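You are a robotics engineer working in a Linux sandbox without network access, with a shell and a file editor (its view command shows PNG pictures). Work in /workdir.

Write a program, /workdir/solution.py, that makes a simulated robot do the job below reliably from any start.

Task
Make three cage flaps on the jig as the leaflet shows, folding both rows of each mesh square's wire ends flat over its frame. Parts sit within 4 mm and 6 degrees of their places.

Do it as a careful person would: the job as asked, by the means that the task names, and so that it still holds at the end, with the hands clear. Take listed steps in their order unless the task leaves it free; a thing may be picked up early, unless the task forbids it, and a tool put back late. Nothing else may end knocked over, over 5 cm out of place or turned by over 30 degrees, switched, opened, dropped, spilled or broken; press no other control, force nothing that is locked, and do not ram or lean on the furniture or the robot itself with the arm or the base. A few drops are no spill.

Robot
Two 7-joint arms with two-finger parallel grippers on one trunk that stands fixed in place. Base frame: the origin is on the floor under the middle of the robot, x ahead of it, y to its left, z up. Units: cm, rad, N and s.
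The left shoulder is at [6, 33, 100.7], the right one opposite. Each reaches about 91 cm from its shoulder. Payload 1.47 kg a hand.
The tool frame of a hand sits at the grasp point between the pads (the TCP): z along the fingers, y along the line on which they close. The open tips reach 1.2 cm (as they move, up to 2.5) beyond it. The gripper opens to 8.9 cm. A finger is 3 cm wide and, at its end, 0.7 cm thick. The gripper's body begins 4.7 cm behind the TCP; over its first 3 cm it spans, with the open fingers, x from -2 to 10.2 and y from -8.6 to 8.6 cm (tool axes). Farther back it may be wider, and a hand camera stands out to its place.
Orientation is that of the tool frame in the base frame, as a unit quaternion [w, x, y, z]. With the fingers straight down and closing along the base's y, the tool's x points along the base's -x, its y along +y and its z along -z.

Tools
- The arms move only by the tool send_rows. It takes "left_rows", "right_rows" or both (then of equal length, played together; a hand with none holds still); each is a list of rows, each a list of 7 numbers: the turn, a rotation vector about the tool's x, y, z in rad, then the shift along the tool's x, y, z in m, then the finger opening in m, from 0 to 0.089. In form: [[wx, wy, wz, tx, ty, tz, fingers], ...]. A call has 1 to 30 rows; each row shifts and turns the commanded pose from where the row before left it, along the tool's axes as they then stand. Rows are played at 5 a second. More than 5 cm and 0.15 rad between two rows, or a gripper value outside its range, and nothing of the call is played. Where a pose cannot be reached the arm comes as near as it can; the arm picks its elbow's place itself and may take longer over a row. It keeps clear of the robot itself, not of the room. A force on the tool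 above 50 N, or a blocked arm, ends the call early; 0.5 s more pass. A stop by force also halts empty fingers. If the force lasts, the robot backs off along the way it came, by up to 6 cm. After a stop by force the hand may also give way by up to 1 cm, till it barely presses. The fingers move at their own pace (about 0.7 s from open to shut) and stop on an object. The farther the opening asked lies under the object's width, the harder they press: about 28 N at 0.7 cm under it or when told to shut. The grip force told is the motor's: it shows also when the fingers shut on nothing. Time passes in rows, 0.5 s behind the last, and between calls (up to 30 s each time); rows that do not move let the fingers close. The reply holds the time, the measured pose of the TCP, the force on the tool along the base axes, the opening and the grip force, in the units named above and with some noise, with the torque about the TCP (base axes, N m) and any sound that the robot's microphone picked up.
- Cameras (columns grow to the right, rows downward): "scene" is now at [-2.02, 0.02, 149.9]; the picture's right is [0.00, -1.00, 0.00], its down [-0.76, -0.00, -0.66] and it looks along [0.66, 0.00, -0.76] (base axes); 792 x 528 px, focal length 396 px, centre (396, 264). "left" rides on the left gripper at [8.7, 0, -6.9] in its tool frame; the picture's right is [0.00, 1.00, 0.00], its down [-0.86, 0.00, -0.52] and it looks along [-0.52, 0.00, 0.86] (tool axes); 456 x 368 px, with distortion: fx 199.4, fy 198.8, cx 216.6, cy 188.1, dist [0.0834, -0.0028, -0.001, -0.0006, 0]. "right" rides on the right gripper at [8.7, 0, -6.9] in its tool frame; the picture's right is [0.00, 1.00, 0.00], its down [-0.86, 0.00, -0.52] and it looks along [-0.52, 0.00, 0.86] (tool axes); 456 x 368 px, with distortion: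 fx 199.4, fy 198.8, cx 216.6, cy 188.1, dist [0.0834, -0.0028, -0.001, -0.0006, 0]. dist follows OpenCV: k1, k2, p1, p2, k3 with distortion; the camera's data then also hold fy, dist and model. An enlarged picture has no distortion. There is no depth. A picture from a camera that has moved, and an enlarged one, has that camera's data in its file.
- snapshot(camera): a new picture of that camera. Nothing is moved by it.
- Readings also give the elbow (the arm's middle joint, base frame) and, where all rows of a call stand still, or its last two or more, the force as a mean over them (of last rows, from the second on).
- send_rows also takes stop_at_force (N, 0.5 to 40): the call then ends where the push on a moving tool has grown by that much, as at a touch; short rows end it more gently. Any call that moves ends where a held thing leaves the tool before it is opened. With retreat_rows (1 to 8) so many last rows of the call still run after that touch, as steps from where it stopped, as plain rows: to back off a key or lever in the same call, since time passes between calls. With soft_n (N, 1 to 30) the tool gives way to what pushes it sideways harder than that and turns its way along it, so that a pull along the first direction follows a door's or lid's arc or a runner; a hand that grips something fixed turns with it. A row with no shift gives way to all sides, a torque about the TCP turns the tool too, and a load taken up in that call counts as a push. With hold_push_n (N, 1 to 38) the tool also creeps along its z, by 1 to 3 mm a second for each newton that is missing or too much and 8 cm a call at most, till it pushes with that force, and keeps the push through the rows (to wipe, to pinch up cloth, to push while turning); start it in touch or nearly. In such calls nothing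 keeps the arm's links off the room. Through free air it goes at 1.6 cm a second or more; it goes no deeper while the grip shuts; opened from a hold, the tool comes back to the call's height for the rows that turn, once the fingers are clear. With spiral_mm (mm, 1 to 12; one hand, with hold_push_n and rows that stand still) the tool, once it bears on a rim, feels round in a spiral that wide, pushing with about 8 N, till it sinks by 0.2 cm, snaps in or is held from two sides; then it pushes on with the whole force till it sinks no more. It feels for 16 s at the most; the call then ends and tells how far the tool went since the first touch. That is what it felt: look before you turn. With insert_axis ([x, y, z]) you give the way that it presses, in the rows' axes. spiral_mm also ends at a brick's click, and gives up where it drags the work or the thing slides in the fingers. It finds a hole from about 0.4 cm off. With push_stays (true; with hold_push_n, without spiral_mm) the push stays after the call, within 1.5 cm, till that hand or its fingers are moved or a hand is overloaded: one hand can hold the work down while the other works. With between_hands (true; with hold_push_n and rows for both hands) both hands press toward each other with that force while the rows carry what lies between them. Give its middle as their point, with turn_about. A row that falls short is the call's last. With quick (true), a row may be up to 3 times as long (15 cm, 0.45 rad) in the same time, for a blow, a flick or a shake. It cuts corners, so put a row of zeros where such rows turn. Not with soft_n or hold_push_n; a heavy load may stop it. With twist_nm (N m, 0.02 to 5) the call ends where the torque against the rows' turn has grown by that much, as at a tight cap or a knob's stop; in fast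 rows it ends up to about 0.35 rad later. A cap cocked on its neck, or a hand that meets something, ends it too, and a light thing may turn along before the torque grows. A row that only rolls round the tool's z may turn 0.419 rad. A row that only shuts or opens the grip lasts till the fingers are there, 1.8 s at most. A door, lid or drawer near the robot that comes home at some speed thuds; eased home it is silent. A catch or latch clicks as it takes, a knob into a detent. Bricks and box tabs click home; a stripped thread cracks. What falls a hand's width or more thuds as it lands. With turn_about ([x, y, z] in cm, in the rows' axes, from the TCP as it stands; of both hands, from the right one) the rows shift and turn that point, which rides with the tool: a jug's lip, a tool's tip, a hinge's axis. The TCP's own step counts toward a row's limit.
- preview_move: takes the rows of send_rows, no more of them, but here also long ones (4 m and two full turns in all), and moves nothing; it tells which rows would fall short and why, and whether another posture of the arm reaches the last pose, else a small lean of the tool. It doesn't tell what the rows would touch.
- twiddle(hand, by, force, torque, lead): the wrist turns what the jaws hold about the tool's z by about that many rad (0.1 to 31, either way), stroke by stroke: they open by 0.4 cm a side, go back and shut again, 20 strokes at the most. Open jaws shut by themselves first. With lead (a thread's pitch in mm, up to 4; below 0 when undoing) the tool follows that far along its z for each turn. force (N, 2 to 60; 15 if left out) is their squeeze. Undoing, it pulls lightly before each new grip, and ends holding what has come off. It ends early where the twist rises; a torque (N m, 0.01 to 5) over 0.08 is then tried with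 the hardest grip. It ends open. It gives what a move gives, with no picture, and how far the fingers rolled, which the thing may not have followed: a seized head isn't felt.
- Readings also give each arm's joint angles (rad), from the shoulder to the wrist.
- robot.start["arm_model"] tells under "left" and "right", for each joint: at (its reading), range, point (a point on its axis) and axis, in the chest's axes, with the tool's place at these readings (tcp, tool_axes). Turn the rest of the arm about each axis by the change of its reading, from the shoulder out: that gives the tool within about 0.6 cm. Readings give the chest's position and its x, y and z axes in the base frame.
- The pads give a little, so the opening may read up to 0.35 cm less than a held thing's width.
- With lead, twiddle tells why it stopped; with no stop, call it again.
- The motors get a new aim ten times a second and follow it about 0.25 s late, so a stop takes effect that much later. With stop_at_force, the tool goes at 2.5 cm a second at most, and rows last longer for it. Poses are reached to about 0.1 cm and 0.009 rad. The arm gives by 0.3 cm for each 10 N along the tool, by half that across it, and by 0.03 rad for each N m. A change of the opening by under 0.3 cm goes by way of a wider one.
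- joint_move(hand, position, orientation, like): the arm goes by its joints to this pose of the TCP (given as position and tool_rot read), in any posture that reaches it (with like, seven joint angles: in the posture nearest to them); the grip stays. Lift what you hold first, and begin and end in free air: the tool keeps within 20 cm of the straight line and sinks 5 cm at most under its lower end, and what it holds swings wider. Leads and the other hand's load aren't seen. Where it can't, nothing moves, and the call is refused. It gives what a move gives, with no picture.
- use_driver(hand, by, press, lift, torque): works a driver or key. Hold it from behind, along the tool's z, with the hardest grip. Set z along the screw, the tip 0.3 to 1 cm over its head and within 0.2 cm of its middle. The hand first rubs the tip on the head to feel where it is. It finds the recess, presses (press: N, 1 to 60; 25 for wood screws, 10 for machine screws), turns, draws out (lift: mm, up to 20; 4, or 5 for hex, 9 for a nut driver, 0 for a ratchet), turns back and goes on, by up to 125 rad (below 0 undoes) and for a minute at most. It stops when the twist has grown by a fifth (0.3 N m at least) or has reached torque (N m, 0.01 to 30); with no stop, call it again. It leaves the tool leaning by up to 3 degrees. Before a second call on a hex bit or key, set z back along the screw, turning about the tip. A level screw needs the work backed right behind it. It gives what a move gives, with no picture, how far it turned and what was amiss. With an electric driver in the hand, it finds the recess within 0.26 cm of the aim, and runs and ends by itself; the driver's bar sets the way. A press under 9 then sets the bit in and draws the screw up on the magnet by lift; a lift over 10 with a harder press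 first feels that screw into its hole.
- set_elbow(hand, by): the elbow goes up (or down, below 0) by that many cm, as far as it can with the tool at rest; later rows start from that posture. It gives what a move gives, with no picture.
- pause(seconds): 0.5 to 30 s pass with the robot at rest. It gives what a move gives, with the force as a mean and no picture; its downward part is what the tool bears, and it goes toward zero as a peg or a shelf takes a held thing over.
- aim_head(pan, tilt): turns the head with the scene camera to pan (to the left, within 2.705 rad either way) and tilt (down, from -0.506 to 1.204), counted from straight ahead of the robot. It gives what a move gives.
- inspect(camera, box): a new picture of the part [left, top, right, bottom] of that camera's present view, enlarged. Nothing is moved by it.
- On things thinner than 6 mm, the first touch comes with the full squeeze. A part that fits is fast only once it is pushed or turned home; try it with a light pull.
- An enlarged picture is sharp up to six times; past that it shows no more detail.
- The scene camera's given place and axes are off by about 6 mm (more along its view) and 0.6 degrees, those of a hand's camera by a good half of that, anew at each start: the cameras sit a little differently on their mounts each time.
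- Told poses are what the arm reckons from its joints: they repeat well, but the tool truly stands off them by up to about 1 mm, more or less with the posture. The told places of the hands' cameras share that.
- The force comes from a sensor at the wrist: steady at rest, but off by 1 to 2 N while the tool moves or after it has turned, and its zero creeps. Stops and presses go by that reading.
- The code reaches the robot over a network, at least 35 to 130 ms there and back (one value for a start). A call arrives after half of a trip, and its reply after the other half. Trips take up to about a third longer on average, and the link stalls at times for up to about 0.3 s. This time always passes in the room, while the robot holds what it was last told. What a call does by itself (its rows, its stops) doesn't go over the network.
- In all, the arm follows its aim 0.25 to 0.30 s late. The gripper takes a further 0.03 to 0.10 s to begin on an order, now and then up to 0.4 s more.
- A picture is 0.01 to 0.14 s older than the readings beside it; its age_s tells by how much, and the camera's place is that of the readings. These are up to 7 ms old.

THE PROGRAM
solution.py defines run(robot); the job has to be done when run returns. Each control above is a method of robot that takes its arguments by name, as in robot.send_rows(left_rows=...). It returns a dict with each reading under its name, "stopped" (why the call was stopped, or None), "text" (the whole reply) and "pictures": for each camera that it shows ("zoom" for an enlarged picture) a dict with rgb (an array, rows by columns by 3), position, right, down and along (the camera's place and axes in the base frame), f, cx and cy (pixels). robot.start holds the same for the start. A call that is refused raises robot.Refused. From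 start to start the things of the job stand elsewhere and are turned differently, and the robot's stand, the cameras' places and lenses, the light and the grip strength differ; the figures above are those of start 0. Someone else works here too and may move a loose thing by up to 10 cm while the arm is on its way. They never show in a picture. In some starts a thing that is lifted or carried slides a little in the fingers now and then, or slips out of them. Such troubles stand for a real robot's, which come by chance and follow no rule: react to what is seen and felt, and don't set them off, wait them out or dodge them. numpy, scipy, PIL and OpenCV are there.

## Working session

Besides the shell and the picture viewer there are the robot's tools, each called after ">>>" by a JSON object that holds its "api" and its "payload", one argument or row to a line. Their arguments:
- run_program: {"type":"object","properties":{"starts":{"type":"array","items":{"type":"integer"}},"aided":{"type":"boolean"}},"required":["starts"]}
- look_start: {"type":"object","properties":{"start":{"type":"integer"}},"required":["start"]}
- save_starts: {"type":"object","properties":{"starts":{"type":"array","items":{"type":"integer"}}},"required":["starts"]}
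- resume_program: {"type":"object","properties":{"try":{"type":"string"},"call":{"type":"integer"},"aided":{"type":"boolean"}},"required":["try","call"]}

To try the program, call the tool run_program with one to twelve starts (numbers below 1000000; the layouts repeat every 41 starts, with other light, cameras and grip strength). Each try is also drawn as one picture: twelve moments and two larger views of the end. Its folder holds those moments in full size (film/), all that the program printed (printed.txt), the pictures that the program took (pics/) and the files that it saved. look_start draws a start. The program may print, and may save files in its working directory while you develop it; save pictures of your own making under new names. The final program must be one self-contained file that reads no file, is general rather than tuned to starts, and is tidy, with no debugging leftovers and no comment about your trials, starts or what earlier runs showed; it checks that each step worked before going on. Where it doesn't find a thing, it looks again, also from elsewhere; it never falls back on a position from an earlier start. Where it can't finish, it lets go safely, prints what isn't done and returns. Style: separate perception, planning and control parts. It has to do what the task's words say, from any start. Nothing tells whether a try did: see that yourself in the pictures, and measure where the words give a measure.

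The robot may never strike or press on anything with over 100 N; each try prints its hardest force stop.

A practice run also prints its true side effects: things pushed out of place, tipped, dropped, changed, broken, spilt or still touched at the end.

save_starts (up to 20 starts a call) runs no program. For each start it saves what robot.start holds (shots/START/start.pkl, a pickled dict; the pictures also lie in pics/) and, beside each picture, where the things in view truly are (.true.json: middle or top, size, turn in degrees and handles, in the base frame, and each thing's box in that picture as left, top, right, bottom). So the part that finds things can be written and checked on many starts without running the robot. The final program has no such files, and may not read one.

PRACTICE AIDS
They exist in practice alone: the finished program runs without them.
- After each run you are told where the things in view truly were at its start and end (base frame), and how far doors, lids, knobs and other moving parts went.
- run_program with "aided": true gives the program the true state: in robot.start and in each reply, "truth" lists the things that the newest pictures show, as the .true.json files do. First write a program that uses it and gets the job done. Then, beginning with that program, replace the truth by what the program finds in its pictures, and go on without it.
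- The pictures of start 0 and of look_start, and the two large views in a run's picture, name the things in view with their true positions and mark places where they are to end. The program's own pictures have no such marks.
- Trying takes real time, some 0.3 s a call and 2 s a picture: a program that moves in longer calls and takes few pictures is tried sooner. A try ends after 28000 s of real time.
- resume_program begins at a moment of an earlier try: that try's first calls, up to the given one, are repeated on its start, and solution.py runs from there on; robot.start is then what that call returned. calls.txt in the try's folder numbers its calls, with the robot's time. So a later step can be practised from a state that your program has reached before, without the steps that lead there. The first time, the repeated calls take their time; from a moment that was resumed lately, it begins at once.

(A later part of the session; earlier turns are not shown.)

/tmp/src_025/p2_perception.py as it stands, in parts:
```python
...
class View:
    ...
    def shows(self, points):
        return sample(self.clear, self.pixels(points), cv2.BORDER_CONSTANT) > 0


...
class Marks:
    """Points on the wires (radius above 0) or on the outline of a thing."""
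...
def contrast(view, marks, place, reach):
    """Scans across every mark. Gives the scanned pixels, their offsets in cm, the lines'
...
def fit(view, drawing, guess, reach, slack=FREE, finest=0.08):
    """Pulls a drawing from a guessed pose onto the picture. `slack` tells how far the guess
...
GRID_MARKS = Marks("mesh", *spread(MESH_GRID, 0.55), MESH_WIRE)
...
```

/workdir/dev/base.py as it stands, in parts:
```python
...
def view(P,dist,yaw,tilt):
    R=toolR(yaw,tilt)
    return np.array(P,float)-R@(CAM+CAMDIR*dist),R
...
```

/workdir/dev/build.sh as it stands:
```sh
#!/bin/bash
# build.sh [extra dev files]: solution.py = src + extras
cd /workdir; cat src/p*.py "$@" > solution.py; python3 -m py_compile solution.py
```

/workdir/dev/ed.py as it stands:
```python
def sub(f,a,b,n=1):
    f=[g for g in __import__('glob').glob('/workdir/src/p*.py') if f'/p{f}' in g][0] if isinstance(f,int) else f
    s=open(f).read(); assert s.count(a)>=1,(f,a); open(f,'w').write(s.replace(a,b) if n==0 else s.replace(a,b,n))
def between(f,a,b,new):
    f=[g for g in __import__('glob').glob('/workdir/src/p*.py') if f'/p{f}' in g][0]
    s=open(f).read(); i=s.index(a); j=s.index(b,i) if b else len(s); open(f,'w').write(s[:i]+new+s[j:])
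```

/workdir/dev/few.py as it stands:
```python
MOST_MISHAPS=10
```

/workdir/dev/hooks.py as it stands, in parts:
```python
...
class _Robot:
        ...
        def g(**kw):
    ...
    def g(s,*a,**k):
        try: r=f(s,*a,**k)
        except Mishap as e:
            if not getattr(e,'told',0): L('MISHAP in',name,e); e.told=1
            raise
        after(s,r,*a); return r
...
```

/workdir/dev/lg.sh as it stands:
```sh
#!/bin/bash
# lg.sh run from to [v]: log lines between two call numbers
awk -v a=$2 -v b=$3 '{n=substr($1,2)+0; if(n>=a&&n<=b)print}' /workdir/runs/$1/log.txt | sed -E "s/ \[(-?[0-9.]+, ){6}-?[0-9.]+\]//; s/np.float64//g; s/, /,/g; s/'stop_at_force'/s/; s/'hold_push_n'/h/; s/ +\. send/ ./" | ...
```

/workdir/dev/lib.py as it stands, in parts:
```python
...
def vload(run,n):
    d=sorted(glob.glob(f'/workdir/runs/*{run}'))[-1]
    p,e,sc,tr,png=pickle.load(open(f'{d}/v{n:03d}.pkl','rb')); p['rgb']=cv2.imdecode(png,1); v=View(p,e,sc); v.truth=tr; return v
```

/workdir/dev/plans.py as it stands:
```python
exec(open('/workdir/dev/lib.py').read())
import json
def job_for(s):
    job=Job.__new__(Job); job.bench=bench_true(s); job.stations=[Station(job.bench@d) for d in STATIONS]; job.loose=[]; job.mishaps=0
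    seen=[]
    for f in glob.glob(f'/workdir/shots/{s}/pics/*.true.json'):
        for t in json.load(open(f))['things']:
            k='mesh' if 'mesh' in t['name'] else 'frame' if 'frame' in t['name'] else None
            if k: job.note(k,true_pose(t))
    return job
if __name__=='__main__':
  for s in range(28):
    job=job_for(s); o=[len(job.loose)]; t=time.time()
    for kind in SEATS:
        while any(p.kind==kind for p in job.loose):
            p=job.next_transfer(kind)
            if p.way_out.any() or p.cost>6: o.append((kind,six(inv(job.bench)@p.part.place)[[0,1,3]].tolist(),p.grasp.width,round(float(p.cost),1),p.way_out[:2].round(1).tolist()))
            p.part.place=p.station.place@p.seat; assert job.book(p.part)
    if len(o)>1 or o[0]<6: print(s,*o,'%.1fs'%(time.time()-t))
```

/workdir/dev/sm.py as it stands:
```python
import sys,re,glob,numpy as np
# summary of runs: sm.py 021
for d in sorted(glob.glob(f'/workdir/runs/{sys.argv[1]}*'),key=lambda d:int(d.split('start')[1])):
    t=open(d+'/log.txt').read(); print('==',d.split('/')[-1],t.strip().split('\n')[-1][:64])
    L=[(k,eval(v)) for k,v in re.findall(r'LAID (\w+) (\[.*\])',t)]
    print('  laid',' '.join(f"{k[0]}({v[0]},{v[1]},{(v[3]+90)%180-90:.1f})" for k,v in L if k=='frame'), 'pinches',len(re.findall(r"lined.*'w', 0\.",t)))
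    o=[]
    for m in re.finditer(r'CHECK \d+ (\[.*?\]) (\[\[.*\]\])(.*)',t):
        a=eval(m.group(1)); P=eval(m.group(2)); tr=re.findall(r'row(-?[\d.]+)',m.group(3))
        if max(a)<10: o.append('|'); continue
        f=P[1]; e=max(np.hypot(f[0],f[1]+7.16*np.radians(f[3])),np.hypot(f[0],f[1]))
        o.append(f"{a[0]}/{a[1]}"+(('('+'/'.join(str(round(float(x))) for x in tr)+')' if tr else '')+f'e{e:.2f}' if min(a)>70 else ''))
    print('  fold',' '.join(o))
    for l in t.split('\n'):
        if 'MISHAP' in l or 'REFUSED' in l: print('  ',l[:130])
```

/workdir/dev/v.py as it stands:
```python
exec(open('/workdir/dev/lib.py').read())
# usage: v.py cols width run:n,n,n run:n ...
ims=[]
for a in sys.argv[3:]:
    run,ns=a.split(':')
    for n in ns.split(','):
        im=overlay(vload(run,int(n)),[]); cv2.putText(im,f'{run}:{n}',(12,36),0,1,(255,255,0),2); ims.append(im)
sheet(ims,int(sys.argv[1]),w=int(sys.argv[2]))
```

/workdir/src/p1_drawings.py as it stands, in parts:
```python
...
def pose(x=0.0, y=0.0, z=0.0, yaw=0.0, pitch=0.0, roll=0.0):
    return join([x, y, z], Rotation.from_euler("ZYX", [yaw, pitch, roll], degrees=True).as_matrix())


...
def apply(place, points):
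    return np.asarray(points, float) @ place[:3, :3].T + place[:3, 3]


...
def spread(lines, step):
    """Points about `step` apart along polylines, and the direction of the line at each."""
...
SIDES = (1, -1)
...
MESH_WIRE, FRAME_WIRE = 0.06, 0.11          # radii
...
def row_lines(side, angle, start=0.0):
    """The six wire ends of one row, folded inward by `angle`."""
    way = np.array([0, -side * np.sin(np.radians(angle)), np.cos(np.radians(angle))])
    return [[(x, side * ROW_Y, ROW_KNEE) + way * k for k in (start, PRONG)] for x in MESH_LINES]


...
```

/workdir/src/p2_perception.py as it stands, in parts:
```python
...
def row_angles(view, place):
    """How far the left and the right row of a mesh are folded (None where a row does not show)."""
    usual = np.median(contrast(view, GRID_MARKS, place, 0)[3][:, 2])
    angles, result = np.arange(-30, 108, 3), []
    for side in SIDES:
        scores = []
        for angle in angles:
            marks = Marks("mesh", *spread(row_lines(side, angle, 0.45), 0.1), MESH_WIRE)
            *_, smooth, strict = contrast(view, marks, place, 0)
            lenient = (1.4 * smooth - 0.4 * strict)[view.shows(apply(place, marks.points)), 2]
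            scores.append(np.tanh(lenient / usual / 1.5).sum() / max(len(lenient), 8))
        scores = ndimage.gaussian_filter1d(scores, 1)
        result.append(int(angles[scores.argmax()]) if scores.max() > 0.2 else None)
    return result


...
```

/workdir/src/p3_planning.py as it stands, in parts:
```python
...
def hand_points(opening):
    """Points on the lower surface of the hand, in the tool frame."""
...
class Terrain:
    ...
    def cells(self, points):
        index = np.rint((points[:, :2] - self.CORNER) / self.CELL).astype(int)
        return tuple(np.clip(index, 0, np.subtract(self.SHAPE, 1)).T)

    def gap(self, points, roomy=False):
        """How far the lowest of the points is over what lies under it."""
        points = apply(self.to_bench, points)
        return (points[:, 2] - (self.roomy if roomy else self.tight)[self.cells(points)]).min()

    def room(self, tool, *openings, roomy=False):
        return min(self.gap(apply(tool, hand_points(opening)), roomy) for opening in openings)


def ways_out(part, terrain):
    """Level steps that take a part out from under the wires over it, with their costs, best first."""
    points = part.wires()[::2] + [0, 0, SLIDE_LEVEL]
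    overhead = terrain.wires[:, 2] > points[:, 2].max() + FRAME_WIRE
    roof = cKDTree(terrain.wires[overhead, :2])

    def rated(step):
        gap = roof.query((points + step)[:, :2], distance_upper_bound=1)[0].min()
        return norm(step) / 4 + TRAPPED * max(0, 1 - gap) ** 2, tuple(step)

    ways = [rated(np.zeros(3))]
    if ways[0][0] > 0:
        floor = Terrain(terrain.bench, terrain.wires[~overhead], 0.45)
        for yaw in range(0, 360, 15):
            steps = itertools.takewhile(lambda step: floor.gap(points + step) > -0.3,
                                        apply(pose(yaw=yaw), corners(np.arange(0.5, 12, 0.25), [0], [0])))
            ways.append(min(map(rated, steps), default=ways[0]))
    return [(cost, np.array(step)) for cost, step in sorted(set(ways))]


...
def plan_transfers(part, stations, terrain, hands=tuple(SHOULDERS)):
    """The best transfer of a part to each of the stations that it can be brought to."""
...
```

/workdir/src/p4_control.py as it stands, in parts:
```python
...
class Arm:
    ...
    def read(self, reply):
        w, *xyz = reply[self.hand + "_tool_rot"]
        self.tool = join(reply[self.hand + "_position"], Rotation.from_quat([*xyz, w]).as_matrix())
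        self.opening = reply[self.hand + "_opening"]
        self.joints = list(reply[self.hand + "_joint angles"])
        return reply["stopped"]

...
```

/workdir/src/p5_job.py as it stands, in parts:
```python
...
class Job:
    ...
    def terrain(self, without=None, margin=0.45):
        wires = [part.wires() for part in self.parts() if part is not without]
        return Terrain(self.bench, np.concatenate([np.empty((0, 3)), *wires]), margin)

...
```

```bash
cd /workdir; python3 dev/sm.py 026; for s in 26 56 57; do echo == $s; W=170 bash dev/lg.sh 026_start$s 0 300 | grep -E " nb |lined" | cut -c1-150; done
```

```text
== 026_start26 [300 358] cpu 11 j3 (0.302, 67) elbow (-38.0, 32)
  laid f(0.02,0.05,0.5) f(0.05,-0.12,-0.2) f(0.02,-0.07,0.1) pinches 2
  fold | 63/57 99/99e0.17 | 57/48 96/90e0.32 | 57/51 105/96e0.22 96/90e0.32 99/99e0.18
== 026_start50 [287 366] cpu 13 j3 (0.353, 65) elbow (-28.8, 128)
  laid f(0.07,0.02,0.3) f(0.11,-0.01,0.2) f(0.02,-0.09,0.3) pinches 0
  fold | 51/66 99/96e0.12 | 39/60 96/99e0.16 | 57/63 99/93e0.19 96/102e0.16 99/96e0.12
== 026_start56 [293 367] cpu 11 j3 (0.41, 52) elbow (-34.5, 187)
  laid f(0.06,-0.13,0.7) f(0.09,-0.03,0.2) f(0.06,0.02,0.2) pinches 1
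  fold | 51/63 96/99e0.18 | 63/51 96/93e0.22 | 57/57 96/93e0.21 99/93e0.21 96/99e0.18
== 026_start57 [324 405] cpu 13 j3 (0.278, 146) elbow (-28.5, 214)
  laid f(0.05,-0.02,-0.2) f(0.01,0.05,-0.2) f(0.07,-0.1,-0.0) pinches 3
  fold | 36/60 99/102e0.10 | 48/60 96/102e0.16 | 54/48 96/90e0.22 96/102e0.16 99/99e0.09
   [118 144] MISHAP in step the mesh is not in the hand
   [282 347] MISHAP in check a row of wire ends does not show
== 026_start60 [298 375] cpu 12 j3 (0.091, 115) elbow (-34.6, 108)
  laid f(0.08,-0.05,-0.3) f(0.06,0.06,-0.2) f(0.05,0.09,-0.2) pinches 2
  fold | 45/63 99/99e0.06 | 57/48 99/90e0.24 | 48/45 99/96e0.16 99/93e0.24 99/99e0.06
== 026_start67 [298 357] cpu 11 j3 (0.302, 66) elbow (-38.0, 31)
  laid f(0.03,-0.02,0.2) f(0.08,-0.06,0.4) f(0.07,0.01,0.1) pinches 2
  fold | 48/60 99/96e0.05 | 42/51 96/90e0.23 | 45/48 105/90e0.23 96/90e0.23 99/96e0.05
== 26
[41 47]   nb [72.01,42.08,77.35,-0.03] 42 42
[44 49]   nb [72.04,42.11,77.35,0.04] 53 53
[44 49] lined ('left','mesh',[64.39,43.8,75.15,80.06],'->',(5.0),'w',0.1,[0.0,3.6,2.83,0.0,0.0,-0.0],3.73,[-2.4,0.6])
[76 87]   nb [71.98,42.07,77.35,-0.15] 30 30
[79 89]   nb [71.98,42.05,77.35,-0.15] 10 10
[79 89] lined ('left','mesh',[78.74,33.72,75.13,93.19],'->',(17.5),'w',0.1,[-0.0,3.6,2.83,180.0,0.0,-0.0],4.65,[-0.0,-2.8])
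[115 129] lined ('right','mesh',[55.0,-31.41,75.18,75.35],'->',(-7.5),'w',7.35,[0.0,0.0,1.89,0.0,0.0,-0.0],1.66,[0.0,0.0])
[138 155]   nb [71.94,-32.77,77.35,-0.38] 46 46
[141 157]   nb [71.91,-32.74,77.34,-0.44] 53 54
[141 157] lined ('right','frame',[72.02,-21.08,77.37,-0.4],'->',(5.0),'w',6.88,[-0.58,0.0,1.66,-0.0,-10.0,-0.0],1.81,[0.0,0.0])
[168 187] lined ('left','frame',[71.96,42.01,77.31,0.03],'->',(17.5),'w',6.88,[-0.25,0.0,1.42,0.0,0.0,-0.0],1.33,[0.0,0.0])
[195 218] lined ('right','frame',[71.98,-32.79,77.39,-0.37],'->',(-7.6),'w',6.88,[-0.25,0.0,1.42,0.0,0.0,-0.0],1.35,[0.0,0.0])
== 56
[40 48]   nb [71.93,36.94,77.39,-0.25] 9 9
[43 51] lined ('left','mesh',[80.59,27.85,75.15,97.28],'->',(0.0),'w',0.1,[0.83,3.6,3.2,180.0,-20.0,-0.0],6.32,[0.9,-1.5])
[75 89]   nb [72.02,36.87,77.39,-0.3] 27 27
[78 92]   nb [71.98,36.94,77.37,-0.37] 33 33
[78 92] lined ('left','mesh',[61.39,37.99,75.15,177.31],'->',(12.5),'w',7.35,[-0.0,-0.0,1.89,180.0,0.0,-0.0],1.28,[0.0,0.0])
[105 126] lined ('right','mesh',[54.37,-26.5,75.2,108.57],'->',(-12.5),'w',7.35,[-0.0,-0.0,1.89,180.0,0.0,-0.0],1.71,[0.0,0.0])
[128 154]   nb [71.99,-37.57,77.37,-0.07] 55 56
[131 156]   nb [71.98,-37.59,77.35,-0.02] 61 66
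[131 156] lined ('right','frame',[72.01,-25.96,77.41,-0.13],'->',(-0.0),'w',6.88,[-0.25,0.0,1.42,0.0,0.0,-0.0],1.67,[0.0,0.0])
[162 192] lined ('left','frame',[71.98,36.97,77.34,-0.38],'->',(12.5),'w',6.88,[-0.25,0.0,1.42,0.0,0.0,-0.0],1.34,[0.0,0.0])
[189 224] lined ('right','frame',[72.02,-37.67,77.39,-0.14],'->',(-12.5),'w',6.88,[-0.25,0.0,1.42,0.0,0.0,-0.0],1.34,[0.0,0.0])
== 57
[40 48]   nb [71.94,27.04,77.28,-0.26] 30 30
[43 51]   nb [71.95,27.05,77.27,-0.22] 35 35
[43 51] lined ('left','mesh',[62.75,27.84,75.1,80.89],'->',(-10.1),'w',0.1,[-0.42,3.6,3.05,-0.0,-10.0,-0.0],4.37,[-1.2,-0.3])
[79 95] lined ('right','mesh',[55.66,-46.3,75.09,168.52],'->',(-22.6),'w',7.35,[-0.0,-0.0,1.89,180.0,0.0,-0.0],1.26,[0.0,0.0])
[103 126]   nb [72.03,26.98,77.27,-0.23] 26 26
[106 129]   nb [72.06,26.95,77.27,-0.26] 25 25
[106 129] lined ('left','mesh',[78.3,19.19,75.11,85.12],'->',(2.4),'w',0.1,[0.0,3.6,2.83,0.0,0.0,-0.0],22.64,[0.3,-0.4])
[122 150]   nb [72.09,26.96,77.27,-0.1] 28 28
[125 153]   nb [72.09,26.95,77.27,-0.04] 28 28
[125 153] lined ('left','mesh',[77.52,18.38,76.16,79.37],'->',(2.4),'w',0.1,[0.0,4.27,3.06,0.0,0.0,-16.0],6.16,[0.0,0.0])
[156 189]   nb [71.87,-47.77,77.32,0.06] 51 51
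[159 192]   nb [71.87,-47.76,77.34,0.03] 61 62
[159 192] lined ('right','frame',[71.92,-36.11,77.29,0.01],'->',(-10.1),'w',6.88,[-0.25,0.0,1.42,0.0,0.0,-0.0],1.34,[0.0,0.0])
[186 224] lined ('left','frame',[72.16,26.79,77.31,1.43],'->',(2.5),'w',6.88,[-0.58,0.0,1.66,-0.0,-10.0,-0.0],1.78,[0.0,0.0])
[213 256] lined ('right','frame',[71.87,-47.79,77.28,0.03],'->',(-22.6),'w',6.88,[-0.25,0.0,1.42,0.0,0.0,-0.0],1.56,[0.0,0.0])
```

```bash
cd /workdir; W=150 bash dev/lg.sh 026_start57 106 119; W=150 bash dev/lg.sh 026_start57 280 287 | grep -v " \. "; n=$(bash dev/lg.sh 026_start57 106 106 | grep -oP 'spot \K\d+'); m=$(bash dev/lg.sh 026_start57 282 282 | grep -oP 'watch \K\d+'); python3 dev/v.py 3 500 026_start57:$n,$((n+1)),$m
```

```text
[106 129]  spot 26 True [78.3,19.19,75.11,85.12,0.12,0.24] inhand  
[106 129]   nb [72.06,26.95,77.27,-0.26] 25 25
[106 129] lined ('left','mesh',[78.3,19.19,75.11,85.12],'->',(2.4),'w',0.1,[0.0,3.6,2.83,0.0,0.0,-0.0],22.64,[0.3,-0.4])
[107 131] . l 7 {s: 4} [74.69,19.58,77.91] F [0.0,-0.5,-0.5] o 1.24 0.1 
[108 132] . l 2  [74.7,19.58,77.91] F [0.5,-0.7,-0.1] o 0.09 23.5 
[109 133] . l 1 {s: 6} [74.71,19.57,78.04] F [0.3,0.5,-0.3] o 0.09 23.3 
[110 134] . l 2 {s: 6} [74.93,19.17,78.17] F [0.0,0.4,0.2] o 0.09 23.3 
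[111 135] . l 3 {s: 6} [74.93,19.19,79.39] F [0.1,-0.2,-0.2] o 0.09 23.5 
[112 137] . l 4  [74.88,19.3,83.62] F [0.0,-0.1,-0.1] o 0.0 22.8 
[113 138] . l 2  [74.84,19.32,83.55] F [-0.2,-0.1,0.1] o 0.0 22.8 stopped in row 1 (left hand): the held thing left the tool; the commanded pose is no
[114 139] . l 2  [75.0,19.15,86.24] F [-0.4,0.1,0.1] o 0.0 22.5 
[115 142]    . join l 0  [73.59,19.97,93.77] F [0.0,-0.2,0.0] o 0.0 23.1 
[116 143] . l 2  [73.58,19.91,93.78] F [0.0,-0.3,-0.1] o 8.87 0.0 
[118 144] sweep 27 [('mesh',[77.58,18.36,76.29,79.59,-0.95,14.31])] 
[118 144] MISHAP in step the mesh is not in the hand
[118 144] plan ('left','mesh',[77.58,18.36,76.29,79.59],'->',(2.4),'w',0.1,[0.0,4.27,3.06,0.0,0.0,-16.0],6.04,[0.0,0.0])
[119 148]    . join l 0  [74.21,18.9,86.19] F [0.1,0.0,-0.1] o 8.87 0.1 
[282 347]  watch 59 [65.03,-10.11,78.17,0.08,0.24,-0.13]
[282 347] MISHAP in check a row of wire ends does not show
[285 349]  watch 60 [65.03,-10.14,78.14,0.07,0.32,-0.22]
[285 349] CHECK 60 [96,102] [[-0.12,-0.1,0.0,0.08,-0.22,-0.47],[-0.1,-0.1,0.31,-0.16,-0.15,-0.24]] 
[285 349] FOLDED
```

View /tmp/m.png

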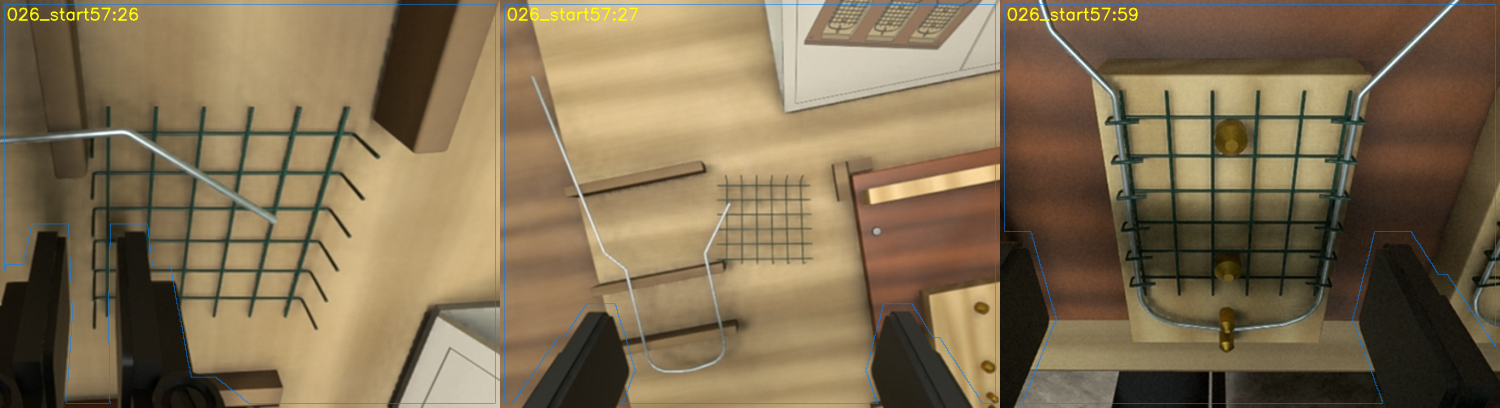

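```bash
cd /workdir; python3 - <<'E'
exec(open('/workdir/dev/ed.py').read())
sub(3,'''    def gap(self, points, roomy=False):
        """How far the lowest of the points is over what lies under it."""
        points = apply(self.to_bench, points)
        return (points[:, 2] - (self.roomy if roomy else self.tight)[self.cells(points)]).min()

    def room(self, tool, *openings, roomy=False):
        return min(self.gap(apply(tool, hand_points(opening)), roomy) for opening in openings)
''','''    def gaps(self, points, roomy=False):
        """How far each of the points is over what lies under or close beside it."""
        points = apply(self.to_bench, points)
        return points[:, 2] - (self.roomy if roomy else self.tight)[self.cells(points)]

    def clashes(self, points):
        return (self.gaps(points) < -0.3).sum()

    def room(self, tool, *openings, roomy=False):
        return min(self.gaps(apply(tool, hand_points(opening)), roomy).min() for opening in openings)
''')
sub(3,'''        for yaw in range(0, 360, 15):
            steps = itertools.takewhile(lambda step: floor.gap(points + step) > -0.3,
''','''        close = floor.clashes(points)       # it may lie so close to something that it seems to touch it
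        for yaw in range(0, 360, 10):
            steps = itertools.takewhile(lambda step: floor.clashes(points + step) <= close,
''')
E
cat > /tmp/t25.py <<'E'
__name__='x'; exec(open('/workdir/dev/plans.py').read())
rng=np.random.default_rng(0)
for s in (16,15,26,3):
  o=[]
  for i in range(12):
    job=job_for(s); m=max((p for p in job.loose if p.kind=='mesh'),key=lambda p:p.place[0,3])
    for p in job.loose: p.place=p.place@pose(*rng.normal(0,[.12,.12,.05,.4]))
    p=min(plan_transfers(m,job.stations,job.terrain(m)).values(),key=lambda p:p.cost); o.append((round(float(p.cost),1),*p.way_out[:2].round(1).tolist()))
  print(s,o)
E
python3 /tmp/t25.py
cat > /tmp/t26.py <<'E'
exec(open('/workdir/dev/lib.py').read()); import re
def scores(view,place,side):
    usual = np.median(contrast(view, GRID_MARKS, place, 0)[3][:, 2]); sc=[]
    for angle in np.arange(-30, 108, 3):
        marks = Marks("mesh", *spread(row_lines(side, angle, 0.45), 0.1), MESH_WIRE)
        *_, smooth, strict = contrast(view, marks, place, 0)
        lenient = (1.4 * smooth - 0.4 * strict)[view.shows(apply(place, marks.points)), 2]
        sc.append(np.tanh(lenient / usual / 1.5).sum() / max(len(lenient), 8))
    return ndimage.gaussian_filter1d(sc,1)
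C=[]
for d in sorted(glob.glob('/workdir/runs/02[456]*')):
    t=open(d+'/log.txt').read(); run=d.split('/')[-1]
    for m in re.finditer(r'watch (\d+) (\[.*?\])\n\[\d+ \d+\] (CHECK|MISHAP in check)',t): C.append((run,int(m.group(1)),pose(*eval(m.group(2)))))
if __name__=='__main__':
  R=[]
  for run,n,S in C:
    v=vload(run,n); g=fit(v,grid_drawing,S,.5)
    for side in SIDES:
        sc=scores(v,g.place,side); i=sc.argmax(); far=np.abs(np.arange(len(sc))-i)>7
        R.append((round(float(sc.max()),2),round(float(sc[far].max()),2),int(i*3-30),run[2:],n,side))
  for lo,hi in ((-31,20),(20,80),(80,110)):
    r=sorted(x for x in R if lo<x[2]<=hi); print(lo,hi,len(r),np.percentile([x[0] for x in r],[0,2,10,50])); print('  low',r[:5]); print('  amb',sorted(r,key=lambda x:x[0]-x[1])[:4])
E
python3 /tmp/t26.py
```

```text
16 [(5.1, -1.0, -2.8), (5.1, -0.5, -3.0), (5.1, -0.5, -3.0), (5.4, 0.5, -3.0), (5.2, -1.1, -3.1), (6.0, 0.5, -3.0), (5.4, 0.5, -3.0), (5.1, -0.5, -2.7), (5.2, -0.5, -3.0), (5.1, -0.6, -3.2), (5.1, -0.5, -2.7), (5.4, 0.5, -3.0)]
15 [(4.8, -0.0, -1.8), (5.2, 0.3, -2.0), (5.2, 0.3, -1.7), (4.8, -0.3, -1.7), (5.1, 0.3, -1.7), (5.0, -0.3, -2.0), (5.1, 0.6, -1.6), (5.3, 1.0, -1.7), (5.2, 0.7, -1.9), (4.9, -0.0, -2.0), (4.7, -0.3, -1.5), (5.3, 0.7, -1.9)]
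26 [(4.8, -0.0, -2.5), (4.7, -0.0, -2.5), (4.8, 0.9, -2.3), (4.6, -0.0, -2.2), (4.8, 0.9, -2.6), (4.6, -0.0, -2.5), (4.5, -0.0, -2.2), (4.9, 1.3, -2.2), (4.6, -0.4, -2.5), (5.0, 1.0, -2.8), (4.7, -0.0, -2.8), (4.5, -0.0, -2.2)]
3 [(5.4, -0.3, -0.9), (4.7, -0.8, -1.0), (5.4, -0.1, -0.7), (5.4, -0.3, -0.9), (4.7, -0.3, -0.9), (4.7, -0.6, -1.1), (4.3, -0.6, -1.1), (5.4, -0.1, -0.7), (5.4, -0.3, -0.9), (4.2, -0.2, -1.0), (4.6, -0.4, -0.6), (4.2, -0.3, -0.9)]
-31 20 161 [0.39 0.41 0.42 0.49]
  low [(0.39, 0.1, 3, '5_start52', 52, -1), (0.39, 0.13, 3, '4_start21', 53, -1), (0.4, 0.1, 3, '5_start45', 48, -1), (0.41, 0.11, 6, '4_start22', 50, -1), (0.41, 0.12, 6, '6_start50', 47, -1)]
  amb [(0.42, 0.17, 3, '4_start25', 89, -1), (0.43, 0.18, 3, '4_start20', 55, -1), (0.39, 0.13, 3, '4_start21', 53, -1), (0.44, 0.18, 3, '5_start25', 53, -1)]
20 80 177 [0.39 0.46 0.49 0.55]
  low [(0.39, 0.11, 33, '4_start52', 58, -1), (0.44, 0.05, 45, '5_start52', 59, 1), (0.45, 0.12, 27, '4_start52', 61, 1), (0.46, 0.1, 39, '6_start50', 51, 1), (0.46, 0.1, 42, '5_start25', 51, 1)]
  amb [(0.39, 0.11, 33, '4_start52', 58, -1), (0.46, 0.16, 24, '4_start52', 59, 1), (0.47, 0.15, 42, '5_start44', 55, -1), (0.51, 0.19, 36, '4_start18', 51, -1)]
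80 110 272 [0.2  0.22 0.25 0.31]
  low [(0.2, 0.11, 105, '6_start57', 59, -1), (0.21, 0.07, 105, '5_start52', 61, -1), (0.21, 0.09, 99, '4_start21', 55, -1), (0.21, 0.1, 96, '5_start45', 56, 1), (0.21, 0.12, 96, '4_start17', 60, 1)]
  amb [(0.23, 0.16, 102, '6_start57', 60, -1), (0.21, 0.12, 96, '4_start17', 60, 1), (0.24, 0.15, 96, '4_start23', 61, 1), (0.2, 0.11, 105, '6_start57', 59, -1)]
```

```bash
cd /workdir; python3 - <<'E'
exec(open('/workdir/dev/ed.py').read())
sub(2,'scores.max() > 0.2 else','scores.max() > 0.13 else')
E
bash dev/build.sh dev/hooks.py dev/few.py
```

```text
(no output)
```

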